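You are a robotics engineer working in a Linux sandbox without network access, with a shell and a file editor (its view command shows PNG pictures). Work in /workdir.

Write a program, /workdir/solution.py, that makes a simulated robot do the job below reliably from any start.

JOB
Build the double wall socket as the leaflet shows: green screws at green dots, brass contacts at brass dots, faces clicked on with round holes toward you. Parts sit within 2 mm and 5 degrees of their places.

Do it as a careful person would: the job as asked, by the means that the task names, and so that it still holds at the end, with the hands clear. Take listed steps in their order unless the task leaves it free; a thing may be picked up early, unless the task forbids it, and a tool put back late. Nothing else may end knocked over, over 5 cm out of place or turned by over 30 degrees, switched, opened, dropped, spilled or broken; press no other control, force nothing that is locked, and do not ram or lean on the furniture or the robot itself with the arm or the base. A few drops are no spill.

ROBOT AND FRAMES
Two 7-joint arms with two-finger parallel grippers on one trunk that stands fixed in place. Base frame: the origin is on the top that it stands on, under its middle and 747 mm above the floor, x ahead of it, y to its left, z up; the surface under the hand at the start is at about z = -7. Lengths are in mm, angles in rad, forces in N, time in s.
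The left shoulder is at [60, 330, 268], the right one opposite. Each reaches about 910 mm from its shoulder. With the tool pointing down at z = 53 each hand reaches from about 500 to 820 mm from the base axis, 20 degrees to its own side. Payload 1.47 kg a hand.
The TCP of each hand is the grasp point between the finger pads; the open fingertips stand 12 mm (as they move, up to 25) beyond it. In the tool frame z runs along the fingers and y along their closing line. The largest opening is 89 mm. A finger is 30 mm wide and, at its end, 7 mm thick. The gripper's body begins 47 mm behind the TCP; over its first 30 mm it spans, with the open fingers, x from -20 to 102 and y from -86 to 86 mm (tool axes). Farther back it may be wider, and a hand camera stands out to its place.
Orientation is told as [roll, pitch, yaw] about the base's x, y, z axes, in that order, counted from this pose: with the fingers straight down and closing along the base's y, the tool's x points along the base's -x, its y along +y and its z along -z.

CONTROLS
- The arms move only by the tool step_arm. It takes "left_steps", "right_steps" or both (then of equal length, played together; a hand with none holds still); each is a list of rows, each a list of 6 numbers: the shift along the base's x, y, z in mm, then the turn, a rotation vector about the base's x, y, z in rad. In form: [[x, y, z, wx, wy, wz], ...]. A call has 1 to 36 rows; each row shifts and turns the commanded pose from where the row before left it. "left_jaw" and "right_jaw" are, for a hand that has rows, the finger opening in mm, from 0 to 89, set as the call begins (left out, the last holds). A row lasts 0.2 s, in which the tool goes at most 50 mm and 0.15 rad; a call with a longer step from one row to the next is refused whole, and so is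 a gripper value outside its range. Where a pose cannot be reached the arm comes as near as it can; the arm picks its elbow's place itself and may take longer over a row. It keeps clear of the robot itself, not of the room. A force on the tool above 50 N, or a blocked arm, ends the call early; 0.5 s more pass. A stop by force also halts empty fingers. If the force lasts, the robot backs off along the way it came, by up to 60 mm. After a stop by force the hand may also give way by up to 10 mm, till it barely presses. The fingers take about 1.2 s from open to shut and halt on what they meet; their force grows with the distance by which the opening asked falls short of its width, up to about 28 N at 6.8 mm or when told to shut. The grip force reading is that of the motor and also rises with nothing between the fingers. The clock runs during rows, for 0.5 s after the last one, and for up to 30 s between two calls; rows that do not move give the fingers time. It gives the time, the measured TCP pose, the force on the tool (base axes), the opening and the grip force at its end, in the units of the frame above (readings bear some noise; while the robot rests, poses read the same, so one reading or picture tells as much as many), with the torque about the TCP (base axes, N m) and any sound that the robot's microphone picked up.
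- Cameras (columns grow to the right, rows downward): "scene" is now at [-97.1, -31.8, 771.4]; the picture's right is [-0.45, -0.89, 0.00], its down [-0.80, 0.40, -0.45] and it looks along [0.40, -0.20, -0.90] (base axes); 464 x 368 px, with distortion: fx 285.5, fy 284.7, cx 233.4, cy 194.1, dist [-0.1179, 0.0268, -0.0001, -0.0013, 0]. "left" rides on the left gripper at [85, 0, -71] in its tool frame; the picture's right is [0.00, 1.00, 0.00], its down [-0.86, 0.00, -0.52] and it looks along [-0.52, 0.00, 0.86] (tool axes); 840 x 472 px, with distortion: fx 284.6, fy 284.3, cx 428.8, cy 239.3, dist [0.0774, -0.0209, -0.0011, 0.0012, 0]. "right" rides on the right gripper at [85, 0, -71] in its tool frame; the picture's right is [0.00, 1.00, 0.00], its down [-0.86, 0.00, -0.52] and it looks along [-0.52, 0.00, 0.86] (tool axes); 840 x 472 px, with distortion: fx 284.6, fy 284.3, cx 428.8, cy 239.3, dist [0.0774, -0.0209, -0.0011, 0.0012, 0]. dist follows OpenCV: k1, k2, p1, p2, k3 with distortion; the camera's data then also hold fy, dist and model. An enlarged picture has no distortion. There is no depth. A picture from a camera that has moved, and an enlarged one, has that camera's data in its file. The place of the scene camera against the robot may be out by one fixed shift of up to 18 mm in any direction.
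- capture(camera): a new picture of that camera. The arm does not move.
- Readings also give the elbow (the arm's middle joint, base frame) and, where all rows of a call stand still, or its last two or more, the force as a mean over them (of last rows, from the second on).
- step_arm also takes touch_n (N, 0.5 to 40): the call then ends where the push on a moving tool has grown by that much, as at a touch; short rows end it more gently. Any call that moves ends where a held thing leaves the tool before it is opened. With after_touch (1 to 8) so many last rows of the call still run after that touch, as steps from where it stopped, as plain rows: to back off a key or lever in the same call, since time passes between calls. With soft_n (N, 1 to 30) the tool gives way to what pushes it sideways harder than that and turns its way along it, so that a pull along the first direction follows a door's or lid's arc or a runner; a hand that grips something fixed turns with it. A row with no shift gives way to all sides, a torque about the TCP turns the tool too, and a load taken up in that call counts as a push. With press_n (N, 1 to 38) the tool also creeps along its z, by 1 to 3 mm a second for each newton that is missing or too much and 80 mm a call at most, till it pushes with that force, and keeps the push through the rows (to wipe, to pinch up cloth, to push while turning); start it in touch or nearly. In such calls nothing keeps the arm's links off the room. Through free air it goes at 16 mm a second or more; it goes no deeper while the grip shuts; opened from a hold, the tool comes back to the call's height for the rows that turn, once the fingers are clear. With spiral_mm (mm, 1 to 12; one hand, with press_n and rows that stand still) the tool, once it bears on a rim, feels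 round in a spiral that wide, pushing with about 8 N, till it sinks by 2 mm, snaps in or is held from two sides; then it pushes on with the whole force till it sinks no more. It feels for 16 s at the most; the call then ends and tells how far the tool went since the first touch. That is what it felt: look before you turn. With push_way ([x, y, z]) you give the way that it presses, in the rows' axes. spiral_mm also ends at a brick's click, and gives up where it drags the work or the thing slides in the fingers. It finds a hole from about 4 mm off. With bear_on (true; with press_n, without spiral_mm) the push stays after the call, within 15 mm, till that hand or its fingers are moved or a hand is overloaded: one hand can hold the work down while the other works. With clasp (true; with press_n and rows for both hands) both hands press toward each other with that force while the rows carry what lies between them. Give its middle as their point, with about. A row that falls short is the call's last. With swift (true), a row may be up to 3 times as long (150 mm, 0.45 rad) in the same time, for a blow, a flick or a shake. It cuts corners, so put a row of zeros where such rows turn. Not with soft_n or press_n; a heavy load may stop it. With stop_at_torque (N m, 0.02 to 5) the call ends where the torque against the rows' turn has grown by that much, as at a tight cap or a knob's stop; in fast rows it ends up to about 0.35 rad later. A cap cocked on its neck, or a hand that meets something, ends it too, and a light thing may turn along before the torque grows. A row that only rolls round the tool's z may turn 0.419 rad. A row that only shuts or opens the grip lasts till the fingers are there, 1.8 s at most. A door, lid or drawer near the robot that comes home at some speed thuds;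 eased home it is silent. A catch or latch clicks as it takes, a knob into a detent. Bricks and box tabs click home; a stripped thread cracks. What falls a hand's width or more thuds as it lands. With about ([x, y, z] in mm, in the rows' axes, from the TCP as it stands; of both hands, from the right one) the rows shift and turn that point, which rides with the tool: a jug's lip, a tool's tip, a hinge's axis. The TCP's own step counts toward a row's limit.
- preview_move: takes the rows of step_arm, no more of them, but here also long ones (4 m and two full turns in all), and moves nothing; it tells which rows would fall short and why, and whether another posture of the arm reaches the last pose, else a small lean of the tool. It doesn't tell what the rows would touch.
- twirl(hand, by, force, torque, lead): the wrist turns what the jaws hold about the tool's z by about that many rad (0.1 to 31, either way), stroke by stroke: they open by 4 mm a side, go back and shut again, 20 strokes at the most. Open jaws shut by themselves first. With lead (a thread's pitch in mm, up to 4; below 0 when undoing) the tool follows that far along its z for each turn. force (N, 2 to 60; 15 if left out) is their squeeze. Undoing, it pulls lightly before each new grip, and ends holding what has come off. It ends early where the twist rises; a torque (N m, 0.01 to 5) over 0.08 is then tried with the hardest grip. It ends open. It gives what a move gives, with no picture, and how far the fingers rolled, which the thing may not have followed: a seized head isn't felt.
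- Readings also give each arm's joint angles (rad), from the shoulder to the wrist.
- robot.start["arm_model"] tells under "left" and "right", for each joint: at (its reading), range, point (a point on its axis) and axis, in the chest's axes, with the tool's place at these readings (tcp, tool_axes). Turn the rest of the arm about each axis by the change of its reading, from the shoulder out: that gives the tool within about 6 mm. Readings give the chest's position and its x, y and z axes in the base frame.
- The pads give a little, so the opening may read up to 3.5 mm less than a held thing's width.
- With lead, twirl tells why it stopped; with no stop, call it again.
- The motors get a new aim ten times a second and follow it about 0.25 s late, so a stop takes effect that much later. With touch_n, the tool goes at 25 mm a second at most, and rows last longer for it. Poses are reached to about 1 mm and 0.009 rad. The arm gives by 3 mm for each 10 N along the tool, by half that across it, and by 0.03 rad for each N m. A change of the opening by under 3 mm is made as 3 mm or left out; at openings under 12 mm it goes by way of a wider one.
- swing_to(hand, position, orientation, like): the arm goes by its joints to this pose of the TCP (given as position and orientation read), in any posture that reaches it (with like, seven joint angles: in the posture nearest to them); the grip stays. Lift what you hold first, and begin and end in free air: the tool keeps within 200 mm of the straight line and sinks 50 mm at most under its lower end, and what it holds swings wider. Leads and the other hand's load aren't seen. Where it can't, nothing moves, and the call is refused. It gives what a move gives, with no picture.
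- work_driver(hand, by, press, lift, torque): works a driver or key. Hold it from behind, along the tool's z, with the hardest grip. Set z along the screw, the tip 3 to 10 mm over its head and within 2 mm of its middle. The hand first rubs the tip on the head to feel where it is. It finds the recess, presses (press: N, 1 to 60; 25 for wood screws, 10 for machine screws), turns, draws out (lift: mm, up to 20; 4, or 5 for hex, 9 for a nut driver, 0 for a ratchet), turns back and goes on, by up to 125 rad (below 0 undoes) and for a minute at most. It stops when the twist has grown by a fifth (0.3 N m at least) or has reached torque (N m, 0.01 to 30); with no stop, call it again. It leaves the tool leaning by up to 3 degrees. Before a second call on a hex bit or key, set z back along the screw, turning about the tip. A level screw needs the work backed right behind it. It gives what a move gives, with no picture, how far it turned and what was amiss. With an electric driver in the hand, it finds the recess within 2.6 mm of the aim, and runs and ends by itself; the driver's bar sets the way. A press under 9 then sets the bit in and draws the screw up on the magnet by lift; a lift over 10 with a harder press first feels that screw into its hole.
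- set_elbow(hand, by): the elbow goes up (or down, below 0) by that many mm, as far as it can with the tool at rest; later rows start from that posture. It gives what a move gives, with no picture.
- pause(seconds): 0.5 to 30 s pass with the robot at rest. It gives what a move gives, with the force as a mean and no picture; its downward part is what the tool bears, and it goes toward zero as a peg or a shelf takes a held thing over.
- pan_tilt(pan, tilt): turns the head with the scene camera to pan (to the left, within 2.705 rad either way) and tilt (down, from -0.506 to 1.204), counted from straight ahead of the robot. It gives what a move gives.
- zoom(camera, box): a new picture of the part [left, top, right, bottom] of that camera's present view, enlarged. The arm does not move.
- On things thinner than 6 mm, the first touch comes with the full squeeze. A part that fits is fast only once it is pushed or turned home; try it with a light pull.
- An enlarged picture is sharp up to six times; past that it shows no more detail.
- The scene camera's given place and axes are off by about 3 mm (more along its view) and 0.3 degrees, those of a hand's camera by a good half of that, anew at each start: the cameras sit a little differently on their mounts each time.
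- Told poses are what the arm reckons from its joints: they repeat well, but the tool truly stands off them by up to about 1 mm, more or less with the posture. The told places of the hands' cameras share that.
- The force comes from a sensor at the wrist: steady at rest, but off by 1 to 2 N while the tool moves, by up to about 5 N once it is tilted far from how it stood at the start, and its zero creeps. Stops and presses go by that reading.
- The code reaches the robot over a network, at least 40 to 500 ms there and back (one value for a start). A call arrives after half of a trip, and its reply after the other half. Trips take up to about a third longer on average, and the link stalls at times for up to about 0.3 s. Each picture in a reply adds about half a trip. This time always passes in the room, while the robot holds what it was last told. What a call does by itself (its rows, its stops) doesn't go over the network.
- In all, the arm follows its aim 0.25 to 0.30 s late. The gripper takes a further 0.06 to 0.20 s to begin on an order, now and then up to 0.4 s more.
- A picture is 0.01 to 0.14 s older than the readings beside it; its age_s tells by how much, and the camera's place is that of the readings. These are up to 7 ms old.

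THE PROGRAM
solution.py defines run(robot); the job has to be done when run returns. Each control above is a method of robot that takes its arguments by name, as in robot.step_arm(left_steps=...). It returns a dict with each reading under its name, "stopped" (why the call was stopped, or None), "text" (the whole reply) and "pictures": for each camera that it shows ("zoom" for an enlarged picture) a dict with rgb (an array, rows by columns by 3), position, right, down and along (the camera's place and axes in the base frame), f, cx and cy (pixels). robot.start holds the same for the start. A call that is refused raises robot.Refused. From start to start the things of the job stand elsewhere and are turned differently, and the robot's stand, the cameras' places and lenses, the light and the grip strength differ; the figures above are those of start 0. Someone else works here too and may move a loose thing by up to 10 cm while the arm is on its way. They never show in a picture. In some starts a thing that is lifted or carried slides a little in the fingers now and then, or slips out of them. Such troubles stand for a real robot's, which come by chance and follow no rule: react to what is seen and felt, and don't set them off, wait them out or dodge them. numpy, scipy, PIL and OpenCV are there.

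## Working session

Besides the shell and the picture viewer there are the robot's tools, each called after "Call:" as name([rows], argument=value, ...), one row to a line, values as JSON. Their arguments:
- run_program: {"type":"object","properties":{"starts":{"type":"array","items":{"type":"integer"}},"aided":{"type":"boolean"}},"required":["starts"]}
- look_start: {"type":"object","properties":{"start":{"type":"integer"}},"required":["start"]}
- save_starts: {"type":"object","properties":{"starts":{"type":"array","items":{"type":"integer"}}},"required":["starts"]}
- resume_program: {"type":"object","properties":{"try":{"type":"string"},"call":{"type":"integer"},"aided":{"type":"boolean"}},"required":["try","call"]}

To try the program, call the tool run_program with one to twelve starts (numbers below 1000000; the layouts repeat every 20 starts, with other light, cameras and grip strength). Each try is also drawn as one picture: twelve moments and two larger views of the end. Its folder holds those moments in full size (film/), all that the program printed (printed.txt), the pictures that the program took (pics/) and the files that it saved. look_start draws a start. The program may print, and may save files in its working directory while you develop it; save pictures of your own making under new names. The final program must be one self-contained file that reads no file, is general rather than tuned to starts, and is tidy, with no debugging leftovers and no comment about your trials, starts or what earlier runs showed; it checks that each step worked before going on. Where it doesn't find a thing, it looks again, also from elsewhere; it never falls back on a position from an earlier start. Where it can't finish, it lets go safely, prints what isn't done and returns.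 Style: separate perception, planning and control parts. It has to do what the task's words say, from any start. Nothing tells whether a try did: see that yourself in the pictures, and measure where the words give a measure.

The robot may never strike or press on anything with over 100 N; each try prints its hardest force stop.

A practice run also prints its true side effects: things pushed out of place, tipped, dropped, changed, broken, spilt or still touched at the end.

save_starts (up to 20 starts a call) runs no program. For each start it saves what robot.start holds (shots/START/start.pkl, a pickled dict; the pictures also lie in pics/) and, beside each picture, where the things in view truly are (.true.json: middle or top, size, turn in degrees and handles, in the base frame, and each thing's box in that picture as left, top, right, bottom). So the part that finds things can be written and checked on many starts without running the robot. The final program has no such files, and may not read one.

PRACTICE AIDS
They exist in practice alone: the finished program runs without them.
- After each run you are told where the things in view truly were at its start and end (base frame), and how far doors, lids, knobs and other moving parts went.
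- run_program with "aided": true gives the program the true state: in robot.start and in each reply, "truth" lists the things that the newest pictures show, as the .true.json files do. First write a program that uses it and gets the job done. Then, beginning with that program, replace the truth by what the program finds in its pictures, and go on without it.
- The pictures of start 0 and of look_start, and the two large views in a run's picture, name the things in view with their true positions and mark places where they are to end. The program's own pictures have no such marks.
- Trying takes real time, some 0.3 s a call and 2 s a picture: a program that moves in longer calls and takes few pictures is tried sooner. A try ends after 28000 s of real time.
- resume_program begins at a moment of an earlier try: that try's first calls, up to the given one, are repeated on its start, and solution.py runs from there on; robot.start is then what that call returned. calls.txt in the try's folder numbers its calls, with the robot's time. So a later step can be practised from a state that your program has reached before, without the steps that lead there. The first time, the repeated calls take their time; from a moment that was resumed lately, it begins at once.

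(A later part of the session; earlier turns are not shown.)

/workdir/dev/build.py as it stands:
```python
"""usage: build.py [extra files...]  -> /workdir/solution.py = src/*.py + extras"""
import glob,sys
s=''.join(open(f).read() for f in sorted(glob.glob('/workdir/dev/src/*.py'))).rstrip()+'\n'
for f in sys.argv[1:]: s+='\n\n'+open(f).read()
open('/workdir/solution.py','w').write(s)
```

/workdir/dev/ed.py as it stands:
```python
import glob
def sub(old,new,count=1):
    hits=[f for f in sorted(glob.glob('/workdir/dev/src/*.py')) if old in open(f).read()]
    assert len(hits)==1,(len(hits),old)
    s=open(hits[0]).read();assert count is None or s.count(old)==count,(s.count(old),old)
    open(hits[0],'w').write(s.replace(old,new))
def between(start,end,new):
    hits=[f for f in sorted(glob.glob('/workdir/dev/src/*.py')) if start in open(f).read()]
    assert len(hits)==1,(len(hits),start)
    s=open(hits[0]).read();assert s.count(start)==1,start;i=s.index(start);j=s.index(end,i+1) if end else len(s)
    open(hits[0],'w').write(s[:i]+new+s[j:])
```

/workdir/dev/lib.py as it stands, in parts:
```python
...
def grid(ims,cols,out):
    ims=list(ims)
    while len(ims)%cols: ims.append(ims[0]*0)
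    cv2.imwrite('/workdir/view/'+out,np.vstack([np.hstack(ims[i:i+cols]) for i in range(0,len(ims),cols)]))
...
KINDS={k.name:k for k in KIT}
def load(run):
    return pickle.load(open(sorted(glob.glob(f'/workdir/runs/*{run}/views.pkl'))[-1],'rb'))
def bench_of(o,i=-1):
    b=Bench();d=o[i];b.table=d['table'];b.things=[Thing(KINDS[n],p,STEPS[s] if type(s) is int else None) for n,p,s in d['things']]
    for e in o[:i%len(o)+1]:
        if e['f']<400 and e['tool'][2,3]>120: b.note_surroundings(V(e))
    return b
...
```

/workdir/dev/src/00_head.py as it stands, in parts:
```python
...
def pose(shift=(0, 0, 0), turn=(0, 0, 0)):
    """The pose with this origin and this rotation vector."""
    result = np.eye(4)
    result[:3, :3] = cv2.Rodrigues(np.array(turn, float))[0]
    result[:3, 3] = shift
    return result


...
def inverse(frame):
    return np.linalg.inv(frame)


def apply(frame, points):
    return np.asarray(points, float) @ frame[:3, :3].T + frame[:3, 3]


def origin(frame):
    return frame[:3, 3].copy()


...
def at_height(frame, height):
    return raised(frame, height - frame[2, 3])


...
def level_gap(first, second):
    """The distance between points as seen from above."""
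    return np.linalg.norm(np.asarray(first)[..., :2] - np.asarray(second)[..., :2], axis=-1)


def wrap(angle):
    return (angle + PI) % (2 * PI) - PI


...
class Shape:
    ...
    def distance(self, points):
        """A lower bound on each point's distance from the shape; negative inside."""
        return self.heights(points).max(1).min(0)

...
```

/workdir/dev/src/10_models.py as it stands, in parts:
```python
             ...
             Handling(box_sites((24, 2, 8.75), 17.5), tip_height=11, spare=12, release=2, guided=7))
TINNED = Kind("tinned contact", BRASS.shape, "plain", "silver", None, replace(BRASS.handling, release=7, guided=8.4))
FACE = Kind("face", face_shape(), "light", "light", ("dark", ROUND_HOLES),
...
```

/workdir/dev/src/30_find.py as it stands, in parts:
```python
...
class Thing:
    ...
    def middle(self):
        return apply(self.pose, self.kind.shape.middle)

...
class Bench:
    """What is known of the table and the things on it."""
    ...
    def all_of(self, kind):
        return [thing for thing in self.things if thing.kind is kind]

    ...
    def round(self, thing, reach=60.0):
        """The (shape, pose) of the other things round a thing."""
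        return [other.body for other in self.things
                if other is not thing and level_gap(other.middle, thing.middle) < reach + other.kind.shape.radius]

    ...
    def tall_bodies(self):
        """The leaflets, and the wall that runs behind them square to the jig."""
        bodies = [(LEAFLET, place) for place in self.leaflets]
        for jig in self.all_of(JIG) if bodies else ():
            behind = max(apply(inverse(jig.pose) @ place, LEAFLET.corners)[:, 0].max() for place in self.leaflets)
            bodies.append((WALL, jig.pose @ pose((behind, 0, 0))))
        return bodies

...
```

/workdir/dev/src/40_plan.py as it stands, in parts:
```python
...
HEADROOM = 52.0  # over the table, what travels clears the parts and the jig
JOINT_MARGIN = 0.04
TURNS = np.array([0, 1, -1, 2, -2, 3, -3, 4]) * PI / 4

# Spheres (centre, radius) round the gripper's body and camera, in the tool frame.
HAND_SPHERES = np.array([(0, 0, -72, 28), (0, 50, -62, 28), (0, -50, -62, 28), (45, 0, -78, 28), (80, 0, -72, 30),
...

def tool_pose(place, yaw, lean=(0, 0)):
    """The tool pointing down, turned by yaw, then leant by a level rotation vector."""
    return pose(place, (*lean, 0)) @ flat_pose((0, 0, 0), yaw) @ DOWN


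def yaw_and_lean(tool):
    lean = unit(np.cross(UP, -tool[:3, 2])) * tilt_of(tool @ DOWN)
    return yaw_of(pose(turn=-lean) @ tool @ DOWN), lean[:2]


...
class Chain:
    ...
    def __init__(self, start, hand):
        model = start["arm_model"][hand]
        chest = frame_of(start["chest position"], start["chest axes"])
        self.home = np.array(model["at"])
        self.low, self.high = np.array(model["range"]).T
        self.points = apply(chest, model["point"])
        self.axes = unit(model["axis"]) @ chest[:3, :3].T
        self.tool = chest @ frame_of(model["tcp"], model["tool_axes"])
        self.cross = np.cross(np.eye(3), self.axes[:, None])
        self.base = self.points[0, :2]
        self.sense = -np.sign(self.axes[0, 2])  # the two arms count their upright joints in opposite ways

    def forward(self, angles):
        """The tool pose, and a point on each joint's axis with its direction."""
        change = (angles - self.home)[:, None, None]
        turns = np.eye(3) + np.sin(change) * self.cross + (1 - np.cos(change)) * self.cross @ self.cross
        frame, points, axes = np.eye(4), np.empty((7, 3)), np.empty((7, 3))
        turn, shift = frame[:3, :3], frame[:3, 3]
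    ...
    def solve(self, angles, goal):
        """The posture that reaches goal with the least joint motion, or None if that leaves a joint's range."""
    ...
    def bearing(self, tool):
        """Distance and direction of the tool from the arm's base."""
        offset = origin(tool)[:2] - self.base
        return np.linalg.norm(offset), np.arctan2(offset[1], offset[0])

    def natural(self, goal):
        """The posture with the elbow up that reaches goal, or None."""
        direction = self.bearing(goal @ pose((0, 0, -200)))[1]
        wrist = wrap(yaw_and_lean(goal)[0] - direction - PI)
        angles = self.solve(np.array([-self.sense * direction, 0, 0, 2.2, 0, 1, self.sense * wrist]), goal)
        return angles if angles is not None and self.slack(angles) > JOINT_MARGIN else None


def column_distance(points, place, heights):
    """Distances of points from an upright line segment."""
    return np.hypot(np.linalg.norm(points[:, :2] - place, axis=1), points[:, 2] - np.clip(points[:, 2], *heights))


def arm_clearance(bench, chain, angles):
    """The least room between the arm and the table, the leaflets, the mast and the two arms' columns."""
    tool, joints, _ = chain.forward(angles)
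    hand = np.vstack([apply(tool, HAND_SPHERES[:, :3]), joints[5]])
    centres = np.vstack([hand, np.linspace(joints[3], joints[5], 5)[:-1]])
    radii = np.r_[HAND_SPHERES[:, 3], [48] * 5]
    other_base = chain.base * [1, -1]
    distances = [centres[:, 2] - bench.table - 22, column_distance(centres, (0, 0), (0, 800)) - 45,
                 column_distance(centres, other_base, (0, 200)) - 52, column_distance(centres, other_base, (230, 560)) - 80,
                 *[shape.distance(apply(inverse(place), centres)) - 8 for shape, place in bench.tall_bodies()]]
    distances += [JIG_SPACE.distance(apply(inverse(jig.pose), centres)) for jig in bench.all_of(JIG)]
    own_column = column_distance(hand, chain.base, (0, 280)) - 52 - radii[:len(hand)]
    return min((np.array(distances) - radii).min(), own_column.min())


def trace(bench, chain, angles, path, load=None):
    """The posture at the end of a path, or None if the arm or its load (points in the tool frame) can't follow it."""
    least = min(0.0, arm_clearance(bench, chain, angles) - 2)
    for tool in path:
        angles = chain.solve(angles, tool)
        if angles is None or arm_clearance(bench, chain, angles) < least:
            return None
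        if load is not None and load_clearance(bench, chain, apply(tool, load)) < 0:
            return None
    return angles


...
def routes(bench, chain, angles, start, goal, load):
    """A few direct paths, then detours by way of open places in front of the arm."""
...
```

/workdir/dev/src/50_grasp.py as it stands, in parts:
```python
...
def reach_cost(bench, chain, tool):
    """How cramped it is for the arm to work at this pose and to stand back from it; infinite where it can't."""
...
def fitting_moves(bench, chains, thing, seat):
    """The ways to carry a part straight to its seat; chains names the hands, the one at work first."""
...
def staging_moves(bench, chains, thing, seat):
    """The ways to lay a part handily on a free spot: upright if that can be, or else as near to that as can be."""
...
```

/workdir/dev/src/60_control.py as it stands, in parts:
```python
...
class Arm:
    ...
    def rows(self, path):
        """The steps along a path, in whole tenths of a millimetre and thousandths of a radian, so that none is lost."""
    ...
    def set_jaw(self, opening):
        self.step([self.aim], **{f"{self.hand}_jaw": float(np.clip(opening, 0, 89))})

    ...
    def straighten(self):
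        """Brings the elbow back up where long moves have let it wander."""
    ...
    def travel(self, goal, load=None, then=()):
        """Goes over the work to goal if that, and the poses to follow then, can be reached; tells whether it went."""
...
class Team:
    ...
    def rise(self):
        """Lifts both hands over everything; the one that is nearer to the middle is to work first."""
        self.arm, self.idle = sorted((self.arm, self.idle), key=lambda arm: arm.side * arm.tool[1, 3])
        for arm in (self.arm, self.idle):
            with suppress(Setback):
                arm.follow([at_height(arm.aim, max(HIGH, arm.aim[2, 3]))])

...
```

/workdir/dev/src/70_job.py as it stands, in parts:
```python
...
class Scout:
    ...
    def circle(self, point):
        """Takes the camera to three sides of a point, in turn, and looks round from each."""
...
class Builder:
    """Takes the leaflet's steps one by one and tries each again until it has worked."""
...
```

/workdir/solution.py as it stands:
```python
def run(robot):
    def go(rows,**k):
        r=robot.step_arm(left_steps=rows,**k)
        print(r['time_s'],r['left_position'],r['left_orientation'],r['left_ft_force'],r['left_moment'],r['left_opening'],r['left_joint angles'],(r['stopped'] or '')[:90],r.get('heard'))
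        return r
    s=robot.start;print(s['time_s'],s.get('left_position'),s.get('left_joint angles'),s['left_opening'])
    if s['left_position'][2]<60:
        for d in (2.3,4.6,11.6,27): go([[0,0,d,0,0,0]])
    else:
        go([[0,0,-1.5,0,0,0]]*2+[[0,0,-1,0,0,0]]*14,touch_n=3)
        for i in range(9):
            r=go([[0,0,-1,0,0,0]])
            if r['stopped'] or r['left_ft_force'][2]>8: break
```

```bash
cd /workdir/dev; python3 - <<'E'
from ed import *
sub('replace(BRASS.handling, release=7, guided=8.4))','\n              replace(BRASS.handling, tip_height=12.3, release=7.5, guided=8.8))')
sub('None, \n              replace','None,\n              replace')
E
cat > x_probe.py <<'E'
import pickle,time
def run(robot):
    b=Builder(robot);b.team.rise();rng=np.random.default_rng(int(abs(robot.start['left_position'][0]*10)));out=[]
    for hand in('left','right'):
        arm=b.team.use(hand);arm.travel(tool_pose((400,arm.side*120,200),-arm.side*.6+PI));arm.straighten();arm.set_jaw(44)
        t0=time.time();n=0
        while n<450:
            cx,cy=[(60,330),(60,-330),(0,0)][rng.integers(3)];a=rng.uniform(-1.5,1.5);z=rng.choice([18,18,40,75,120])
            way=np.array([np.cos(a),np.sin(a),0]);yaw=rng.uniform(-PI,PI);pitch=np.radians(rng.choice([0,0,0,15,-15,25,-25,35,45,64]))
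            T=lambda r:tool_pose(np.array([cx,cy,z])+way*r,yaw)@pose(turn=(0,pitch,0))
            rs=[r for r in range(560,60,-20) if (q:=arm.chain.natural(T(r))) is not None and arm_clearance(b.bench,arm.chain,q)>-5]
            if not rs: continue
            r0=rs[-1]+100
            path=next(routes(b.bench,arm.chain,arm.angles,arm.aim,at_height(T(r0),130),np.zeros((1,3))),None)
            if path is None: continue
            path=path[::-1][::1+len(path)//17][::-1];k=len(path);path+=[T(r0-8*i) for i in range(36-k)][:20]
            try: text=robot.preview_move(**arm.rows(path)[0])['text']
            except robot.Refused as e: continue
            out.append(dict(hand=hand,angles=arm.angles,other=b.team.idle.angles,path=path,k=k,text=text,pitch=pitch,c=(cx,cy)));n+=1
        print(hand,time.time()-t0)
    pickle.dump(out,open('probe.pkl','wb'))
E
python3 build.py x_probe.py
```

```text
(no output)
```

Call:
run_program(starts=[0,1], aided=true)

```text
start 0: the program ran to its end; ended at 556 s after 915 calls; force stops 0; side effects: none; picture: runs/024_start0/film.png
truly, at the start (base frame, mm): socket bracket middle [331.0, -28.0, 3.0], turned -36.0 degrees; socket back middle [435.0, 137.0, 1.0], turned -6.0 degrees; brass contact middle [217.0, -330.0, 8.0], turned -10.0 degrees; tinned contact middle [206.0, -389.0, 8.0], turned -10.0 degrees; socket bracket middle [264.0, 107.0, 3.0], turned -176.0 degrees; socket back middle [112.0, -144.0, 1.0], turned 61.0 degrees; brass contact middle [211.0, -359.0, 8.0], turned -10.0 degrees; tinned contact middle [200.0, -418.0, 8.0], turned -10.0 degrees; wall plate middle [201.0, -551.0, 16.0], turned 47.0 degrees; socket face middle [158.0, -493.0, 2.0], turned 157.0 degrees; socket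 face middle [447.0, 12.0, 2.0], turned 109.0 degrees; zinc bracket middle [143.0, -639.0, 3.0], turned -79.0 degrees; leaflet middle [588.0, -275.0, 126.0], turned -101.0 degrees; zinc bracket middle [222.0, -627.0, 3.0], turned 87.0 degrees; bare zinc bracket middle [305.0, -819.0, 3.0], turned -7.0 degrees; zinc bracket middle [329.0, -742.0, 3.0], turned 178.0 degrees
truly, at the end (base frame, mm): socket bracket middle [331.0, -28.0, 3.0], turned -36.0 degrees; socket back middle [435.0, 137.0, 1.0], turned -6.0 degrees; brass contact middle [217.0, -330.0, 8.0], turned -10.0 degrees; tinned contact middle [206.0, -389.0, 8.0], turned -10.0 degrees; socket bracket middle [264.0, 107.0, 3.0], turned -176.0 degrees; socket back middle [112.0, -144.0, 1.0], turned 61.0 degrees; brass contact middle [211.0, -359.0, 8.0], turned -10.0 degrees; tinned contact middle [200.0, -418.0, 8.0], turned -10.0 degrees; wall plate middle [201.0, -551.0, 16.0], turned 47.0 degrees; socket face middle [447.0, 12.0, 2.0], turned 109.0 degrees; leaflet middle [588.0, -275.0, 126.0], turned -101.0 degrees
left 342.2908535003662
right 364.48373007774353

start 1: the program ran to its end; ended at 441 s after 916 calls; force stops 0; side effects: none; picture: runs/024_start1/film.png
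truly, at the start (base frame, mm): socket bracket middle [154.0, 151.0, 6.0], turned 34.0 degrees; socket back middle [422.0, -50.0, 4.0], turned 25.0 degrees; brass contact middle [208.0, -121.0, 11.0], turned -4.0 degrees; tinned contact middle [203.0, -181.0, 11.0], turned -4.0 degrees; socket bracket middle [219.0, 255.0, 6.0], turned 178.0 degrees; socket back middle [459.0, 370.0, 4.0], turned -78.0 degrees; brass contact middle [206.0, -151.0, 11.0], turned -4.0 degrees; tinned contact middle [201.0, -211.0, 11.0], turned -4.0 degrees; wall plate middle [307.0, -186.0, 17.0], turned -85.0 degrees; socket face middle [70.0, -225.0, 5.0], turned 151.0 degrees; socket face middle [440.0, 180.0, 5.0], turned 57.0 degrees; leaflet middle [589.0, 15.0, 129.0], turned -95.0 degrees; zinc bracket middle [365.0, -429.0, 6.0], turned 10.0 degrees; zinc bracket middle [244.0, -435.0, 6.0], turned 78.0 degrees
truly, at the end (base frame, mm): socket bracket middle [154.0, 151.0, 6.0], turned 34.0 degrees; socket back middle [422.0, -50.0, 4.0], turned 25.0 degrees; brass contact middle [208.0, -121.0, 11.0], turned -4.0 degrees; tinned contact middle [203.0, -181.0, 11.0], turned -4.0 degrees; socket bracket middle [219.0, 255.0, 6.0], turned 178.0 degrees; socket back middle [459.0, 370.0, 4.0], turned -78.0 degrees; brass contact middle [206.0, -151.0, 11.0], turned -4.0 degrees; tinned contact middle [201.0, -211.0, 11.0], turned -4.0 degrees; wall plate middle [307.0, -186.0, 17.0], turned -85.0 degrees; socket face middle [70.0, -225.0, 5.0], turned 151.0 degrees; socket face middle [440.0, 180.0, 5.0], turned 57.0 degrees; leaflet middle [589.0, 15.0, 129.0], turned -95.0 degrees; zinc bracket middle [365.0, -429.0, 6.0], turned 10.0 degrees; zinc bracket middle [244.0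, -435.0, 6.0], turned 78.0 degrees; zinc bracket middle [164.0, -434.0, 6.0], turned -88.0 degrees; zinc bracket middle [363.0, -519.0, 6.0], turned -176.0 degrees
left 342.6113352775574
right 341.0955159664154
```

```bash
cd /workdir/dev; export OMP_NUM_THREADS=1 OPENBLAS_NUM_THREADS=1; cat > pr.py <<'E'
from lib import *
import re,collections
P=[p for s in(0,1) for p in pickle.load(open(f'/workdir/runs/024_start{s}/probe.pkl','rb'))]
b=Bench();rows=[]
for n,p in enumerate(P):
    m=re.search(r'\(row (\d+): ([^;]*);',p['text']);c=CH[p['hand']]
    first=int(m[1])-1 if m else None;why=m[2] if m else 'ok'
    if first is not None and first<p['k']: why='EARLY '+why
    T=p['path'][first if first is not None else -1]
    q=p['angles']
    for t in p['path'][:(first if first is not None else 99)+1]:
        q2=c.solve(q,t)
        if q2 is None: q=None;break
        q=q2
    zone='own' if abs(p['c'][1]-c.base[1])<5 else 'mast' if p['c'][1]==0 else 'other'
    rows.append(dict(p,first=first,why=why,T=T,q=q,nat=c.natural(T),zone=zone))
pickle.dump(rows,open('pr.pkl','wb'))
for k,v in sorted(collections.Counter((r['zone'],r['why']) for r in rows).items()): 
    R=[r for r in rows if (r['zone'],r['why'])==k and r['nat'] is not None]
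    cl=[arm_clearance(b,CH[r['hand']],r['nat']) for r in R]
    print(k,v,len(R),'clear',np.percentile(cl,[5,25,50,75,95]).round(0) if R else '','j4',np.percentile([r['nat'][3] for r in R],[5,25,50,75,95]).round(2) if R else '')
print(CH['left'].forward(np.array([0,0,0,2.2,0,.94,0]))[1].round(0),origin(CH['left'].forward(np.array([0,0,0,2.2,0,.94,0]))[0]))
print(P[0]['other'],CH['right'].forward(P[0]['other'])[1].round(0))
E
python3 pr.py
```

```text
('mast', 'EARLY the arm would meet the other arm') 28 28 clear [ 1. 12. 22. 36. 44.] j4 [1.34 1.64 1.8  1.97 2.29]
('mast', "EARLY the arm would meet the robot's body") 12 7 clear [ 0.  0.  5. 14. 16.] j4 [2.92 2.97 3.03 3.1  3.11]
('mast', 'joint 2, 4 at its end (1 is at the shoulder)') 7 0 clear  j4 
('mast', 'joint 2, 4, 7 at its end (1 is at the shoulder)') 1 0 clear  j4 
('mast', 'joint 4 at its end (1 is at the shoulder)') 3 0 clear  j4 
('mast', 'joint 4, 7 at its end (1 is at the shoulder)') 6 0 clear  j4 
('mast', 'joint 5 at its end (1 is at the shoulder)') 1 1 clear [-6. -6. -6. -6. -6.] j4 [2.48 2.48 2.48 2.48 2.48]
('mast', 'joint 5, 7 at its end (1 is at the shoulder)') 2 1 clear [-6. -6. -6. -6. -6.] j4 [2.53 2.53 2.53 2.53 2.53]
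('mast', 'ok') 195 120 clear [-49. -41. -37. -30. -19.] j4 [2.21 2.5  2.63 2.77 2.96]
('mast', 'the arm would meet the other arm') 12 11 clear [15. 18. 25. 27. 38.] j4 [1.53 1.63 1.81 1.96 2.05]
('mast', "the arm would meet the robot's body") 353 318 clear [-46. -32. -23. -15.  11.] j4 [2.3  2.54 2.7  2.83 2.99]
('other', 'EARLY the arm would meet the other arm') 2 2 clear [34. 38. 42. 47. 51.] j4 [0.8  0.97 1.17 1.38 1.54]
('other', 'joint 2, 4 at its end (1 is at the shoulder)') 2 0 clear  j4 
('other', 'joint 4, 7 at its end (1 is at the shoulder)') 1 0 clear  j4 
('other', 'ok') 30 24 clear [-32. -23. -20. -14. -10.] j4 [1.96 2.17 2.29 2.4  2.47]
('other', 'the arm is stretched') 4 0 clear  j4 
('other', 'the arm would meet the other arm') 239 235 clear [-13.   5.  19.  31.  49.] j4 [1.07 1.52 1.79 1.96 2.14]
('other', "the arm would meet the robot's body") 136 135 clear [-15.   1.   8.  16.  24.] j4 [0.99 1.39 1.68 2.04 2.34]
('own', 'EARLY the arm would meet the other arm') 1 1 clear [14. 14. 14. 14. 14.] j4 [1.6 1.6 1.6 1.6 1.6]
('own', "EARLY the arm would meet the robot's body") 1 1 clear [3. 3. 3. 3. 3.] j4 [2.18 2.18 2.18 2.18 2.18]
('own', 'joint 2, 4 at its end (1 is at the shoulder)') 1 0 clear  j4 
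('own', 'joint 4 at its end (1 is at the shoulder)') 32 0 clear  j4 
('own', 'joint 4, 7 at its end (1 is at the shoulder)') 18 0 clear  j4 
('own', 'ok') 431 1 clear [-27. -27. -27. -27. -27.] j4 [2.94 2.94 2.94 2.94 2.94]
('own', "the arm would meet the robot's body") 282 87 clear [-2.  4. 10. 18. 35.] j4 [2.87 2.98 3.05 3.08 3.11]
[[ 60. 330. 268.]
 [ 60. 330. 268.]
 [ 60. 330. 561.]
 [113. 330. 561.]
 [435. 330. 422.]
 [435. 330. 422.]
 [511. 330. 325.]] [511.4  329.81 175.35]
[-1.3  -0.31 -0.09  1.95 -0.03  1.5   0.19] [[  60. -330.  268.]
 [  60. -330.  268.]
 [  36. -244.  547.]
 [  45. -294.  563.]
 [ 107. -635.  616.]
 [ 107. -635.  616.]
 [ 120. -710.  520.]]
```

```bash
cd /workdir/dev; export OMP_NUM_THREADS=1 OPENBLAS_NUM_THREADS=1; cat > pr2.py <<'E'
from lib import *
from scipy.optimize import least_squares
rows=pickle.load(open('pr.pkl','rb'))
def loose_nat(c,T):
    d=c.bearing(T@pose((0,0,-200)))[1];w=wrap(yaw_and_lean(T)[0]-d-PI);lo,hi=c.low,c.high;c.low,c.high=lo-1,hi+1
    q=c.solve(np.array([-c.sense*d,0,0,2.2,0,1,c.sense*w]),T);c.low,c.high=lo,hi;return q
R=[r for r in rows if r['why'].startswith(('ok','the arm would'))]
for r in R:
    c=CH[r['hand']];r['n']=loose_nat(c,r['T'])
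R=[r for r in R if r['n'] is not None]
own=[r for r in R if r['zone']=='own' or r['n'][3]>2.9]
for lo in np.arange(2.7,3.2,.04):
    S=[r for r in own if lo<=r['n'][3]<lo+.04]
    print(f'{lo:.2f}',sum(r['why']!='ok' for r in S),sum(r['why']=='ok' for r in S))
print('wrist radius / z at first short')
out=[]
for r in own:
    if r['why']!='ok' and r['zone']=='own':
        c=CH[r['hand']];J=c.forward(r['n'])[1];out.append((level_gap(J[5],c.base),J[5,2],r['n'][3],np.degrees(r['pitch']),arm_clearance(Bench(),c,r['n'])))
out=np.array(out);print(out[np.argsort(-out[:,0])][::6].round(2))
pickle.dump(R,open('pr2.pkl','wb'))
c=CH['right'];q=np.array([1.419,-0.089,-1.34,2.979,0.478,-0.11,2.522]);T,J,_=c.forward(q);print(J,level_gap(J[5],c.base),arm_clearance(Bench(),c,q),c.natural(T))
E
python3 pr2.py
```

```text
2.70 4 2
2.74 0 6
2.78 1 4
2.82 7 2
2.86 6 5
2.90 22 6
2.94 19 11
2.98 24 8
3.02 29 2
3.06 30 1
3.10 31 0
3.14 54 10
3.18 49 68
wrist radius / z at first short
[[271.49 251.11   2.69  64.    51.97]
 [245.89 267.97   2.78 -25.     1.51]
 [220.21 264.76   2.87   0.   -24.95]
 [210.32 347.92   2.85  45.     8.64]
 [198.02 347.36   2.89  45.     9.99]
 [185.64 245.8    2.98  45.    15.55]
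 [179.3  346.56   2.95  45.     7.1 ]
 [171.93 284.82   3.03  35.    14.33]
 [169.27 266.01   3.04  45.    19.16]
 [163.79 291.96   3.05  64.     6.51]
 [157.84 262.1    3.08  35.    23.05]
 [155.49 295.39   3.08  25.     3.89]
 [151.6  273.18   3.1   25.     8.02]
 [145.78 273.35   3.12  25.    -1.36]
 [142.68 317.9    3.1   35.     9.62]
 [140.19 329.47   3.09  25.     3.73]
 [136.66 260.08   3.15  35.    19.6 ]
 [134.04 295.09   3.15 -25.    24.91]
 [132.39 244.31   3.16  45.    16.85]
 [129.8  330.     3.13 -25.    35.68]
 [126.94 297.39   3.17  15.     7.17]
 [125.87 291.63   3.18 -25.    23.93]
 [124.75 329.54   3.14 -25.    27.18]
 [123.29 330.55   3.14 -25.    33.25]
 [121.59 272.41   3.2   25.    -0.21]
 [120.7  271.74   3.2   25.    14.24]
 [119.84 373.18   3.07 -25.    18.97]
 [117.74 271.04   3.22 -25.     3.46]
 [116.84 331.91   3.16  15.     3.12]
 [115.44 237.24   3.21 -15.    15.44]
 [114.09 270.69   3.23 -25.     3.46]
 [112.51 368.93   3.1   25.    12.93]
 [111.97 264.72   3.24   0.    11.97]
 [111.08 274.96   3.24  15.     4.28]
 [109.27 257.94   3.24 -15.     9.27]
 [107.18 289.48   3.25  25.     7.6 ]
 [104.69 275.76   3.26 -15.     4.69]
 [102.92 275.46   3.27 -15.     2.92]
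 [101.84 265.99   3.27 -15.     1.84]
 [ 99.63 321.14   3.23   0.     7.79]
 [ 98.79 295.52   3.27  35.     0.  ]
 [ 92.53 331.92   3.23 -15.     6.1 ]
 [ 87.96 366.76   3.16   0.    10.45]
 [ 82.11 377.88   3.15 -15.    20.73]
 [ 81.49 377.75   3.15 -15.    20.41]
 [ 77.57 374.77   3.17 -15.     5.96]
 [ 67.27 173.38   3.22  45.   -32.73]]
[[  59.93 -330.11  267.9 ]
 [  59.93 -330.11  267.9 ]
 [  56.01 -355.88  559.75]
 [ 108.34 -351.76  560.89]
 [ 244.16 -312.89  239.4 ]
 [ 244.16 -312.89  239.4 ]
 [ 337.75 -338.72  163.59]] 185.02777649745153 20.579009323827293 [ 1.25 -0.08 -1.27  3.    0.12 -0.11  2.78]
```

```bash
cd /workdir/dev; export OMP_NUM_THREADS=1 OPENBLAS_NUM_THREADS=1; cat > pr3.py <<'E'
from lib import *
R=pickle.load(open('pr2.pkl','rb'))
def seg(P,a,b):
    a,b=np.array(a,float),np.array(b,float);t=np.clip((P-a)@(b-a)/((b-a)@(b-a)),0,1);return np.linalg.norm(P-a-t[:,None]*(b-a),axis=1)
import matplotlib;matplotlib.use('Agg')
E
python3 pr3.py; cat > pr3.py <<'E'
from lib import *
R=pickle.load(open('pr2.pkl','rb'))
ims=[]
for hand in('left','right'):
  for what in('wrist','hand'):
    im=np.full((700,420,3),255,np.uint8);px=lambda p:(int(60+p[0]*.8),int(350-p[1]*.65))
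    px=lambda p:(int(60+p[0]*.65),int(350-p[1]*.65))
    for c in((60,330),(60,-330),(0,0)):
        for r in(50,100,150,200): cv2.circle(im,px(c),int(r*.65),(200,200,200))
    for r in R:
        if r['hand']!=hand: continue
        c=CH[hand];T,J,_=c.forward(r['n']);p=J[6] if what=='wrist' else apply(T,(0,0,-70))
        col=(0,160,0) if r['why']=='ok' else (0,0,255) if 'other' in r['why'] else (255,0,0)
        cv2.circle(im,px(p),2,col,-1)
    cv2.putText(im,hand+' '+what,(200,20),0,.6,(0,0,0));ims.append(im)
grid(ims,4,'a.png')
E
python3 pr3.py
```

```text
Traceback (most recent call last):
  File "/workdir/dev/pr3.py", line 5, in <module>
    import matplotlib;matplotlib.use('Agg')
    ^^^^^^^^^^^^^^^^^
ModuleNotFoundError: No module named 'matplotlib'
```

View /workdir/view/a.png

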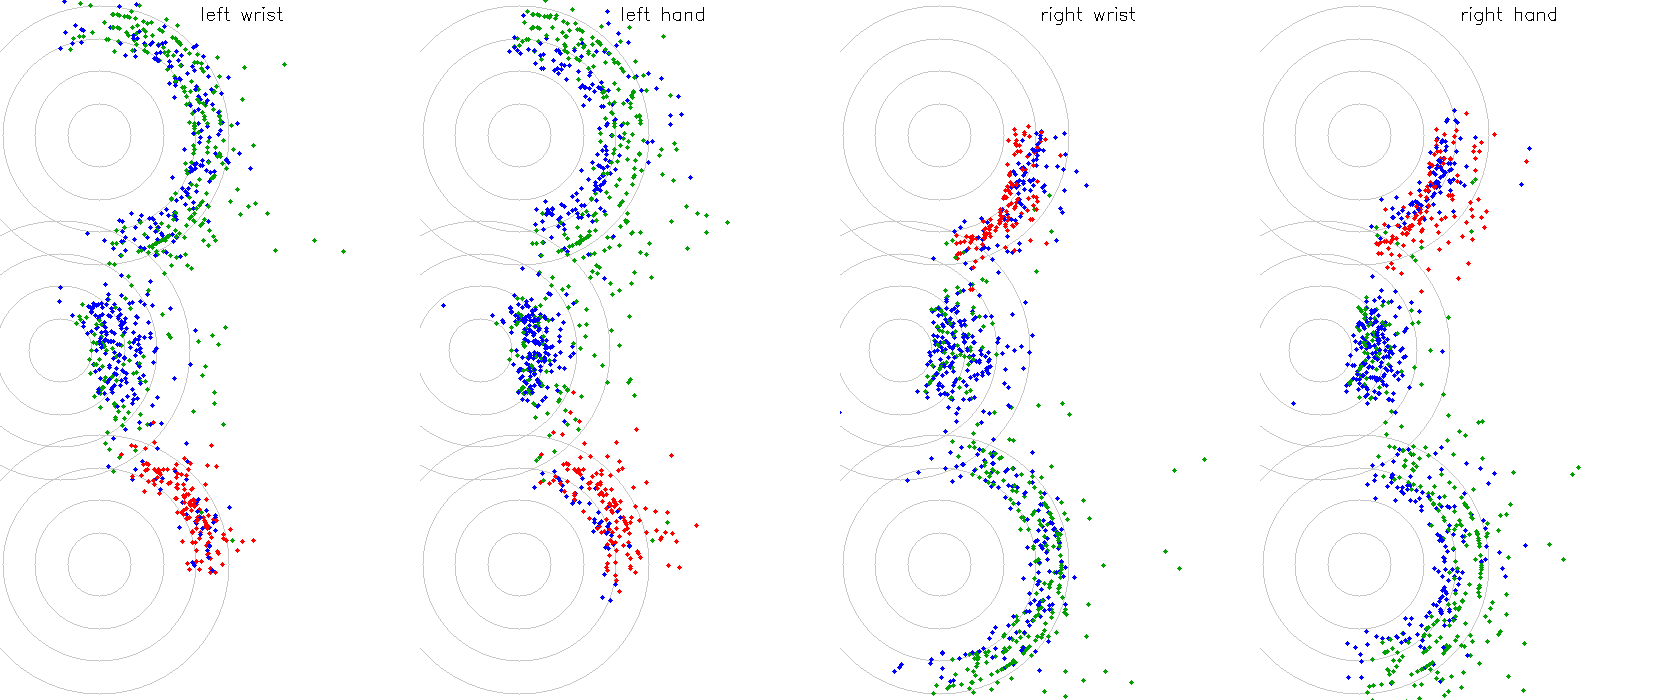

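```bash
cd /workdir/dev; export OMP_NUM_THREADS=1 OPENBLAS_NUM_THREADS=1; cat > pr4.py <<'E'
from lib import *
from scipy.optimize import least_squares
R=[r for r in pickle.load(open('pr2.pkl','rb')) if r['n'][3]<2.96]
F=[CH[r['hand']].forward(r['n']) for r in R];T=np.array([f[0] for f in F]);J=np.array([f[1] for f in F])
side=np.array([1 if r['hand']=='left' else -1 for r in R]);ok=np.array([r['why']=='ok' for r in R])
names='body wing wy mid cam cx r120 r185 r185z wrist fore mast col up upx upxs upy upz own ownz'.split()
x0=np.array([28,28,50,28,30,80,50,46,185,48,48,45,52,80,0,0,0,230,80,268.])
def col(P,c,h): return np.hypot(np.linalg.norm(P[...,:2]-c[:,None],axis=-1),P[...,2]-np.clip(P[...,2],*h))
def model(x,full=False):
    p=dict(zip(names,x))
    S=np.array([(0,0,-72,p['body']),(0,p['wy'],-62,p['wing']),(0,-p['wy'],-62,p['wing']),(45,0,-78,p['mid']),(p['cx'],0,-72,p['cam']),(0,0,-120,p['r120']),(0,0,-p['r185z'],p['r185'])])
    H=np.einsum('nij,kj->nki',T[:,:3,:3],S[:,:3])+T[:,None,:3,3]
    P=np.concatenate([H,J[:,5:6],np.linspace(J[:,3],J[:,5],5,axis=1)[:,:-1]],1);rad=np.r_[S[:,3],p['wrist'],[p['fore']]*4]
    own=np.c_[60+0*side,330*side];oth=own*[1,-1]
    D=[col(P,own*0,(0,800))-p['mast'],col(P,oth,(0,200))-p['col'],col(P,oth+np.c_[p['upx']+p['upxs']*side,p['upy']*side],(p['upz'],560))-p['up'],col(P,own,(0,280))-p['col']+np.r_[[0]*8,[999]*4],col(P,own,(p['ownz'],560))-p['own']+np.r_[[0]*7,[999]*5]]
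    D=np.array(D)-rad
    return D if full else D.min((0,2))
def res(x):
    d=model(x);return np.r_[np.where(ok,np.minimum(d,0),d+4),(x-x0)*.25]
for x in(x0,least_squares(res,x0,loss='soft_l1',f_scale=5).x):
    print(dict(zip(names,x.round(0).tolist())));D=model(x,1);d=D.min((0,2));w=D.min(2).argmin(0)
    for k in range(5): print(k,(~ok&(w==k)).sum(),np.percentile(d[~ok&(w==k)],[2,10,50,90,98]).round(0) if (~ok&(w==k)).any() else '',np.bincount(D[k][~ok&(w==k)].argmin(1),minlength=12))
    print('ok',np.percentile(d[ok],[2,10,50]))
E
python3 pr4.py
```

```text
{'body': 28.0, 'wing': 28.0, 'wy': 50.0, 'mid': 28.0, 'cam': 30.0, 'cx': 80.0, 'r120': 50.0, 'r185': 46.0, 'r185z': 185.0, 'wrist': 48.0, 'fore': 48.0, 'mast': 45.0, 'col': 52.0, 'up': 80.0, 'upx': 0.0, 'upxs': 0.0, 'upy': 0.0, 'upz': 230.0, 'own': 80.0, 'ownz': 268.0}
0 436 [-47. -39. -18.  28.  48.] [  0  60  62   6 100  27  27  23   5  32  72  22]
1 118 [-4.  2. 15. 31. 42.] [ 0 32 33  0 53  0  0  0  0  0  0  0]
2 134 [-23.  -7.  14.  45.  50.] [ 0  9  8  0 30 21 48 18  0  0  0  0]
3 15 [ 6. 11. 27. 49. 52.] [0 3 4 0 8 0 0 0 0 0 0 0]
4 12 [-15. -12.   4.  35.  35.] [ 0  0  0  0 12  0  0  0  0  0  0  0]
ok [-49.5  -44.08 -22.71]
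{'body': 28.0, 'wing': 50.0, 'wy': 26.0, 'mid': 28.0, 'cam': 31.0, 'cx': 74.0, 'r120': 37.0, 'r185': 28.0, 'r185z': 240.0, 'wrist': 38.0, 'fore': 44.0, 'mast': 18.0, 'col': 68.0, 'up': 45.0, 'upx': 51.0, 'upxs': 17.0, 'upy': 86.0, 'upz': 250.0, 'own': 79.0, 'ownz': 268.0}
0 306 [-27. -18.   1.  24.  45.] [  0 103  98   0  71   0  28   2   0   0   1   3]
1 133 [-19. -15.  -6.   7.  17.] [ 0 37 50  0 46  0  0  0  0  0  0  0]
2 249 [-33. -17.  -4.   9.  16.] [  0   8  10   0  19  16 119  63   0   0   0  14]
3 24 [-15. -14.  12.  18.  23.] [ 0 10  9  0  5  0  0  0  0  0  0  0]
4 3 [-5. -5. -5. -2. -2.] [0 0 0 0 3 0 0 0 0 0 0 0]
ok [-24.89 -18.7    7.25]
```

```bash
cd /workdir/dev; export OMP_NUM_THREADS=1 OPENBLAS_NUM_THREADS=1; cat > pr4.py <<'E'
from lib import *
from scipy.optimize import least_squares
R=[r for r in pickle.load(open('pr2.pkl','rb')) if r['n'][3]<2.96]
F=[CH[r['hand']].forward(r['n']) for r in R];T=np.array([f[0] for f in F]);J=np.array([f[1] for f in F])
side=np.array([1 if r['hand']=='left' else -1 for r in R]);ok=np.array([r['why']=='ok' for r in R])
P0=dict(tip=20,wing=32,wy=50,wz=62,cam=30,cx=80,r120=50,r185=46,r185z=200,wrist=48,fore=48,mast=30,mx=0,foot=70,footz=20,col=62,up=70,upx=30,upxs=10,upy=20,upz=250,up2=70,up2x=30,up2xs=10,up2y=70,up2z=420,own=80,ownz=268.)
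names=list(P0);x0=np.array(list(P0.values()))
def col(P,c,h): return np.hypot(np.linalg.norm(P[...,:2]-c[:,None],axis=-1),P[...,2]-np.clip(P[...,2],*h))
def model(x,full=False):
    p=dict(zip(names,x))
    S=np.array([(0,0,0,p['tip']),(0,p['wy'],-p['wz'],p['wing']),(0,-p['wy'],-p['wz'],p['wing']),(45,0,-78,28),(p['cx'],0,-72,p['cam']),(0,0,-120,p['r120']),(0,0,-p['r185z'],p['r185'])])
    H=np.einsum('nij,kj->nki',T[:,:3,:3],S[:,:3])+T[:,None,:3,3]
    P=np.concatenate([H,J[:,5:6],np.linspace(J[:,3],J[:,5],5,axis=1)[:,:-1]],1);rad=np.r_[S[:,3],p['wrist'],[p['fore']]*4]
    own=np.c_[60+0*side,330*side];oth=own*[1,-1]
    D=[col(P,own*0+[p['mx'],0],(0,800))-p['mast'],col(P,own*0+[p['mx'],0],(0,p['footz']))-p['foot'],col(P,oth,(0,280))-p['col'],col(P,oth+np.c_[p['upx']+p['upxs']*side,p['upy']*side],(p['upz'],560))-p['up'],col(P,oth+np.c_[p['up2x']+p['up2xs']*side,p['up2y']*side],(p['up2z'],560))-p['up2'],col(P,own,(0,280))-p['col']+np.r_[[0]*8,[999]*4],col(P,own,(p['ownz'],560))-p['own']+np.r_[[0]*7,[999]*5]]
    D=np.array(D)-rad
    return D if full else D.min((0,2))
def res(x):
    d=model(x);return np.r_[np.where(ok,np.minimum(d,0),d+4),(x-x0)*.15]
best=min((least_squares(res,x0+np.random.default_rng(s).normal(size=len(x0))*(15 if s else 0),loss='soft_l1',f_scale=5) for s in range(6)),key=lambda r:r.cost)
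for x in(best.x,):
    print(best.cost,dict(zip(names,x.round(0).tolist())));D=model(x,1);d=D.min((0,2));w=D.min(2).argmin(0)
    for k in range(7): print(k,(~ok&(w==k)).sum(),np.percentile(d[~ok&(w==k)],[2,10,50,90,98]).round(0) if (~ok&(w==k)).any() else '',np.bincount(D[k][~ok&(w==k)].argmin(1),minlength=12))
    print('ok',np.percentile(d[ok],[2,10,50]))
E
python3 pr4.py
```

```text
13558.325511375884 {'tip': 41.0, 'wing': 31.0, 'wy': 44.0, 'wz': 45.0, 'cam': 20.0, 'cx': 91.0, 'r120': 55.0, 'r185': 44.0, 'r185z': 243.0, 'wrist': 44.0, 'fore': 54.0, 'mast': 0.0, 'mx': -6.0, 'foot': 37.0, 'footz': 66.0, 'col': 67.0, 'up': 72.0, 'upx': 15.0, 'upxs': 30.0, 'upy': 41.0, 'upz': 278.0, 'up2': 50.0, 'up2x': 6.0, 'up2xs': -9.0, 'up2y': 79.0, 'up2z': 257.0, 'own': 64.0, 'ownz': 275.0}
0 28 [-26. -14.  -1.   6.   7.] [ 0  2  3  0  4  2 17  0  0  0  0  0]
1 278 [-18. -11.  -4.   4.  15.] [104  61  73   1  31   5   3   0   0   0   0   0]
2 156 [-24. -16.  -4.   4.   9.] [33 32 40  0 44  1  5  1  0  0  0  0]
3 119 [-33. -16.  -4.   6.  14.] [ 0  0  0  0  3 21 73 20  0  0  0  2]
4 107 [-25. -14.  -4.   4.   9.] [ 0  0  0  0  3 17 67 15  0  0  0  5]
5 27 [-18. -16.  -0.  12.  12.] [22  1  3  0  1  0  0  0  0  0  0  0]
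6 0  [0 0 0 0 0 0 0 0 0 0 0 0]
ok [-8.53 -3.05 17.5 ]
```

```bash
cd /workdir/dev; export OMP_NUM_THREADS=1 OPENBLAS_NUM_THREADS=1; cat > pr5.py <<'E'
from lib import *
from scipy.optimize import minimize,least_squares
R=[r for r in pickle.load(open('pr2.pkl','rb')) if r['n'][3]<2.93]
F=[CH[r['hand']].forward(r['n']) for r in R];T=np.array([f[0] for f in F]);J=np.array([f[1] for f in F])
side=np.array([1 if r['hand']=='left' else -1 for r in R]);ok=np.array([r['why']=='ok' for r in R])
P0=dict(mast=15,foot=50,footz=60,col=75,up=80,upx=20,upxs=10,upy=55,upz=260.)
names=list(P0);x0=np.array(list(P0.values()))
def col(P,c,h): return np.hypot(np.linalg.norm(P[...,:2]-c[:,None],axis=-1),P[...,2]-np.clip(P[...,2],*h))
S=np.array([(0,0,0,34),(0,0,-72,28),(0,48,-52,28),(0,-48,-52,28),(45,0,-78,28),(80,0,-72,28),(0,0,-120,50),(0,0,-185,44),(0,0,-245,40)])
H=np.einsum('nij,kj->nki',T[:,:3,:3],S[:,:3])+T[:,None,:3,3]
P=np.concatenate([H,J[:,5:6],np.linspace(J[:,3],J[:,5],5,axis=1)[:,:-1]],1);rad=np.r_[S[:,3],[48]*5]
def model(x,full=False):
    p=dict(zip(names,x))
    own=np.c_[60+0*side,330*side];oth=own*[1,-1]
    D=[col(P,own*0,(0,800))-p['mast'],col(P,own*0,(0,p['footz']))-p['foot'],col(P,oth,(0,280))-p['col'],col(P,oth+np.c_[p['upx']+p['upxs']*side,p['upy']*side],(p['upz'],560))-p['up'],col(P,own,(0,280))-p['col']]
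    D=np.array(D)-rad
    return D if full else D.min((0,2))
def res(x):
    d=model(x);return np.r_[np.where(ok,np.minimum(d,0),d+4),(x-x0)*.15]
best=min((least_squares(res,x0+np.random.default_rng(s).normal(size=len(x0))*(15 if s else 0),loss='soft_l1',f_scale=5) for s in range(3)),key=lambda r:r.cost)
for x in(best.x,):
    print(best.cost,dict(zip(names,x.round(0).tolist())));D=model(x,1);d=D.min((0,2));w=D.min(2).argmin(0)
    for k in range(5): print(k,(~ok&(w==k)).sum(),np.percentile(d[~ok&(w==k)],[2,10,50,90,98]).round(0) if (~ok&(w==k)).any() else '',np.bincount(D[k][~ok&(w==k)].argmin(1),minlength=12))
    print('ok',np.percentile(d[ok],[2,10,50]))
E
python3 pr5.py; ls -d /workdir/runs/*/views.pkl | sed 's/.*runs.//;s/.views.pkl//' | tr '\n' ' '
```

```text
16189.757937736136 {'mast': 3.0, 'foot': 43.0, 'footz': 39.0, 'col': 69.0, 'up': 47.0, 'upx': 40.0, 'upxs': 17.0, 'upy': 75.0, 'upz': 253.0}
0 67 [-23. -10.  -2.  12.  16.] [10  0 12  9  1  9  6  1 19  0  0  0]
1 229 [-17. -12.  -4.   5.   7.] [99  0 46 54  0 27  2  1  0  0  0  0]
2 138 [-22. -16.  -4.   5.  10.] [27  0 27 37  0 43  0  0  3  1  0  0]
3 244 [-35. -16.  -4.   8.  16.] [  0   0   0   0   0  10  32  33 105  58   0   0   0   6]
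4 25 [-14. -10.   9.  17.  34.] [19  0  2  4  0  0  0  0  0  0  0  0]
ok [-10.72  -3.81  13.48]
015_start12 016_start12 017_start10 017_start12 017_start19 017_start3 017_start7 017_start8 018_start20 018_start21 018_start23 018_start25 018_start29 018_start30 018_start33 018_start38 019_start40 019_start41 019_start42 019_start44 019_start46 019_start47 019_start48 019_start52 019_start54 019_start55 020_start60 020_start62 020_start63 020_start64 020_start65 020_start66 020_start67 020_start69 020_start71 020_start78 
```

```bash
cd /workdir/dev; export OMP_NUM_THREADS=1 OPENBLAS_NUM_THREADS=1; python3 - <<'E'
from ed import *
between('# Spheres (centre, radius)','def tool_pose(','''# Spheres (centre, radius) round the fingers, the gripper's body, its camera and the flange, in the tool frame.
HAND_SPHERES = np.array([(0, 0, 0, 34), (0, 0, -72, 28), (0, 48, -56, 28), (0, -48, -56, 28), (45, 0, -78, 28),
                         (80, 0, -72, 28), (0, 0, -120, 50), (0, 0, -185, 44), (0, 0, -245, 40)], float)


''')
between('def arm_clearance(','def trace(','''def arm_clearance(bench, chain, angles):
    """The least room between the arm and the rest of the robot, the leaflets and, but for the fingers, table and jig."""
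    tool, joints, _ = chain.forward(angles)
    centres = np.vstack([apply(tool, HAND_SPHERES[:, :3]), np.linspace(joints[5], joints[3], 5)])
    radii = np.r_[HAND_SPHERES[:, 3], [48] * 5]
    beside = [*[column_distance(centres, place, heights) - radius for place, heights, radius in chain.columns],
              *[shape.distance(apply(inverse(place), centres)) - 8 for shape, place in bench.tall_bodies()]]
    below = [centres[:, 2] - bench.table - 20,
             *[JIG_SPACE.distance(apply(inverse(jig.pose), centres)) for jig in bench.all_of(JIG)]]
    return min((beside - radii).min(), (below - radii)[:, 1:].min())


''')
sub('''        self.sense = -np.sign(self.axes[0, 2])  # the two arms count their upright joints in opposite ways
''','''        self.sense = -np.sign(self.axes[0, 2])  # the two arms count their upright joints in opposite ways
        self.high[3] = min(self.high[3], TIGHTEST_FOLD)
        # What the arm keeps off, as (place, heights, radius): the mast, its foot, both bases and the parked upper arm.
        side, other = np.sign(self.base[1]), self.base * [1, -1]
        self.columns = [((0, 0), (0, 800), 18), ((0, 0), (0, 45), 52), (self.base, (0, 280), 80), (other, (0, 280), 78),
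                        (other + (40 + 17 * side, 75 * side), (253, 560), 58)]
''')
sub('''JOINT_MARGIN = 0.04
''','''JOINT_MARGIN = 0.04
TIGHTEST_FOLD = 2.96  # with the elbow bent further, the forearm may meet the shoulder, and the arm then dodges with a jerk
''')
E
cat > plan_all.py <<'E'
from lib import *
import multiprocessing as mp
cv2.setNumThreads(1)
RUNS={}
for f in sorted(glob.glob('/workdir/runs/*/views.pkl')):
    r=f.split('/')[-2]
    if int(r[:3])>=17: RUNS[int(r.split('start')[1])%20]=r
def first_bench(run):
    import os;f=f'/tmp/bench_{run}.pkl'
    if not os.path.exists(f):
        o=load(run);i=next((i for i,d in enumerate(o) if any(s is not None for _,_,s in d['things'])),len(o))
        k=next(i for i,d in enumerate(o) if d['tool'][2,3]<150)
        b=bench_of(o,k);pickle.dump((b.table,b.leaflets,b.empty,[(t.kind.name,t.pose) for t in b.things]),open(f,'wb'))
    b=Bench();b.table,b.leaflets,b.empty,T=pickle.load(open(f,'rb'));b.things=[Thing(KINDS[n],p) for n,p in T];return b
def job(k):
    b=first_bench(RUNS[k]);out=f'{k} n{len(b.things)}:'
    for t in [t for t in b.things if t.kind.handling]:
        seat=b.jig.pose@pose(next(s for s in STEPS if s.kind is t.kind).seat);p0=t.pose
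        pl=[p for p in b.all_of(PLATE) if p is not t];b.things=[x for x in b.things if x not in pl]
        M=sorted(fitting_moves(b,CH,t,seat),key=lambda m:m.cost)
        if not M:
            m=next(staging_moves(b,CH,t,seat),None)
            out+=f' {t.kind.name}{t.middle[:2].round().astype(int).tolist()} '+(f'{m.hand[0]} w{m.grasp.width:.0f} p{np.degrees(np.arcsin(m.grasp.tool[2,0])):.0f} c{m.cost:.1f};' if m else 'NONE;')
        b.things+=pl
    out+=' seats '+' '.join(h[0]+''.join('%d'%min(9,3*reach_cost(b,c,b.jig.pose@tool_pose((0,y,28),yaw))) for y in(26,-26) for yaw in(0,PI)) for h,c in CH.items())
    return out
if __name__=='__main__': print('\n'.join(mp.Pool().map(job,sorted(RUNS),1)))
E
time python3 plan_all.py
```

```text
0 n13: brass contact[211, -361] l w48 p45 c0.7; brass contact[216, -332] l w48 p45 c0.1; tinned contact[199, -420] r w48 p45 c0.1; tinned contact[205, -391] r w48 p45 c0.1; wall plate[201, -552] r w19 p0 c-0.1; face[158, -494] r w34 p25 c-0.5; seats l1111 r9999
1 n13: face[70, -226] l w63 p-25 c0.8; tinned contact[201, -212] l w48 p15 c-0.7; seats l1111 r1111
2 n13: wall plate[144, -173] l w19 p-0 c-1.4; face[186, -367] l w63 p45 c0.7; tinned contact[225, -275] l w48 p25 c-1.0; seats l1111 r1111
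3 n13: wall plate[229, -413] r w21 p-25 c-0.1; back[206, 403] l w34 p35 c-0.8; face[140, -402] l w34 p45 c1.6; seats l1111 r1111
4 n12: face[193, 432] l w34 p-25 c-0.2; seats l1191 r1111
5 n13: face[210, -299] l w34 p25 c-1.0; seats l1111 r1111
6 n13: face[317, -390] r w34 p15 c-1.5; face[149, 231] r w63 p-15 c-0.7; seats l1111 r1111
7 n13: seats l1111 r1111
8 n13: face[51, -206] l w34 p55 c0.4; seats l1111 r1111
9 n12: face[264, -384] l w34 p-15 c-1.2; bracket[140, 208] r w33 p-15 c0.2; seats l1111 r1111
10 n13: back[416, 334] l w34 p-15 c-1.5; face[399, 545] l w63 p-25 c-0.1; bracket[245, 459] l w8 p-15 c-0.2; back[328, 584] l w34 p-25 c-0.5; seats l9911 r1111
11 n13: bracket[144, 202] r w8 p35 c0.5; face[204, 396] r w34 p-15 c-0.7; seats l1111 r1111
12 n13: back[215, 483] l w34 p-15 c-1.0; seats l1111 r1111
13 n13: face[1, -168] r w34 p35 c-0.3; tinned contact[177, -290] l w48 p45 c0.7; tinned contact[184, -261] l w48 p45 c0.2; brass contact[190, -232] r w48 p35 c-0.2; brass contact[197, -203] r w48 p25 c-0.6; wall plate[247, -420] r w19 p-0 c-0.9; seats l1111 r1111
14 n13: tinned contact[231, -315] l w48 p25 c-0.5; face[102, -244] l w63 p45 c1.7; seats l1111 r1111
15 n12: face[229, 470] l w34 p15 c-1.4; seats l1111 r1111
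18 n13: back[142, 246] r w34 p-15 c-0.5; seats l1111 r1111
19 n13: tinned contact[295, -354] l w48 p0 c-1.2; seats l1111 r1111
real	1m23.783s
user	2m40.297s
sys	0m1.383s
```

```bash
cd /workdir; cat > solution.py <<'E'
def run(robot):
    d=lambda *a:[[0,0,-x,0,0,0] for x in a]
    def pv(rows): print(len(rows),sum(r[2] for r in rows),robot.preview_move(right_steps=rows)['text'][:330])
    print(robot.start['right_joint angles'])
    pv(d(*[4]*3,*[3]*11,*[.7]*20));pv(d(52));pv(d(59));pv(d(52,7));pv(d(52)+[[-7,0,-5,0,0,0]])
    r=robot.step_arm(right_steps=d(*[4]*3,*[3]*11),touch_n=3);print(r['right_joint angles'])
    pv(d(*[.7]*20));pv(d(7));pv(d(14))
    try:
        r=robot.swing_to(hand='right',position=r['right_position'],orientation=r['right_orientation'],like=[0,-.05,0,2.97,0,0,2.9]);print(r['right_joint angles'],r['right_position'],r['stopped'])
        pv(d(*[.7]*20))
    except robot.Refused as e: print(e)
E
```

```text
(no output)
```

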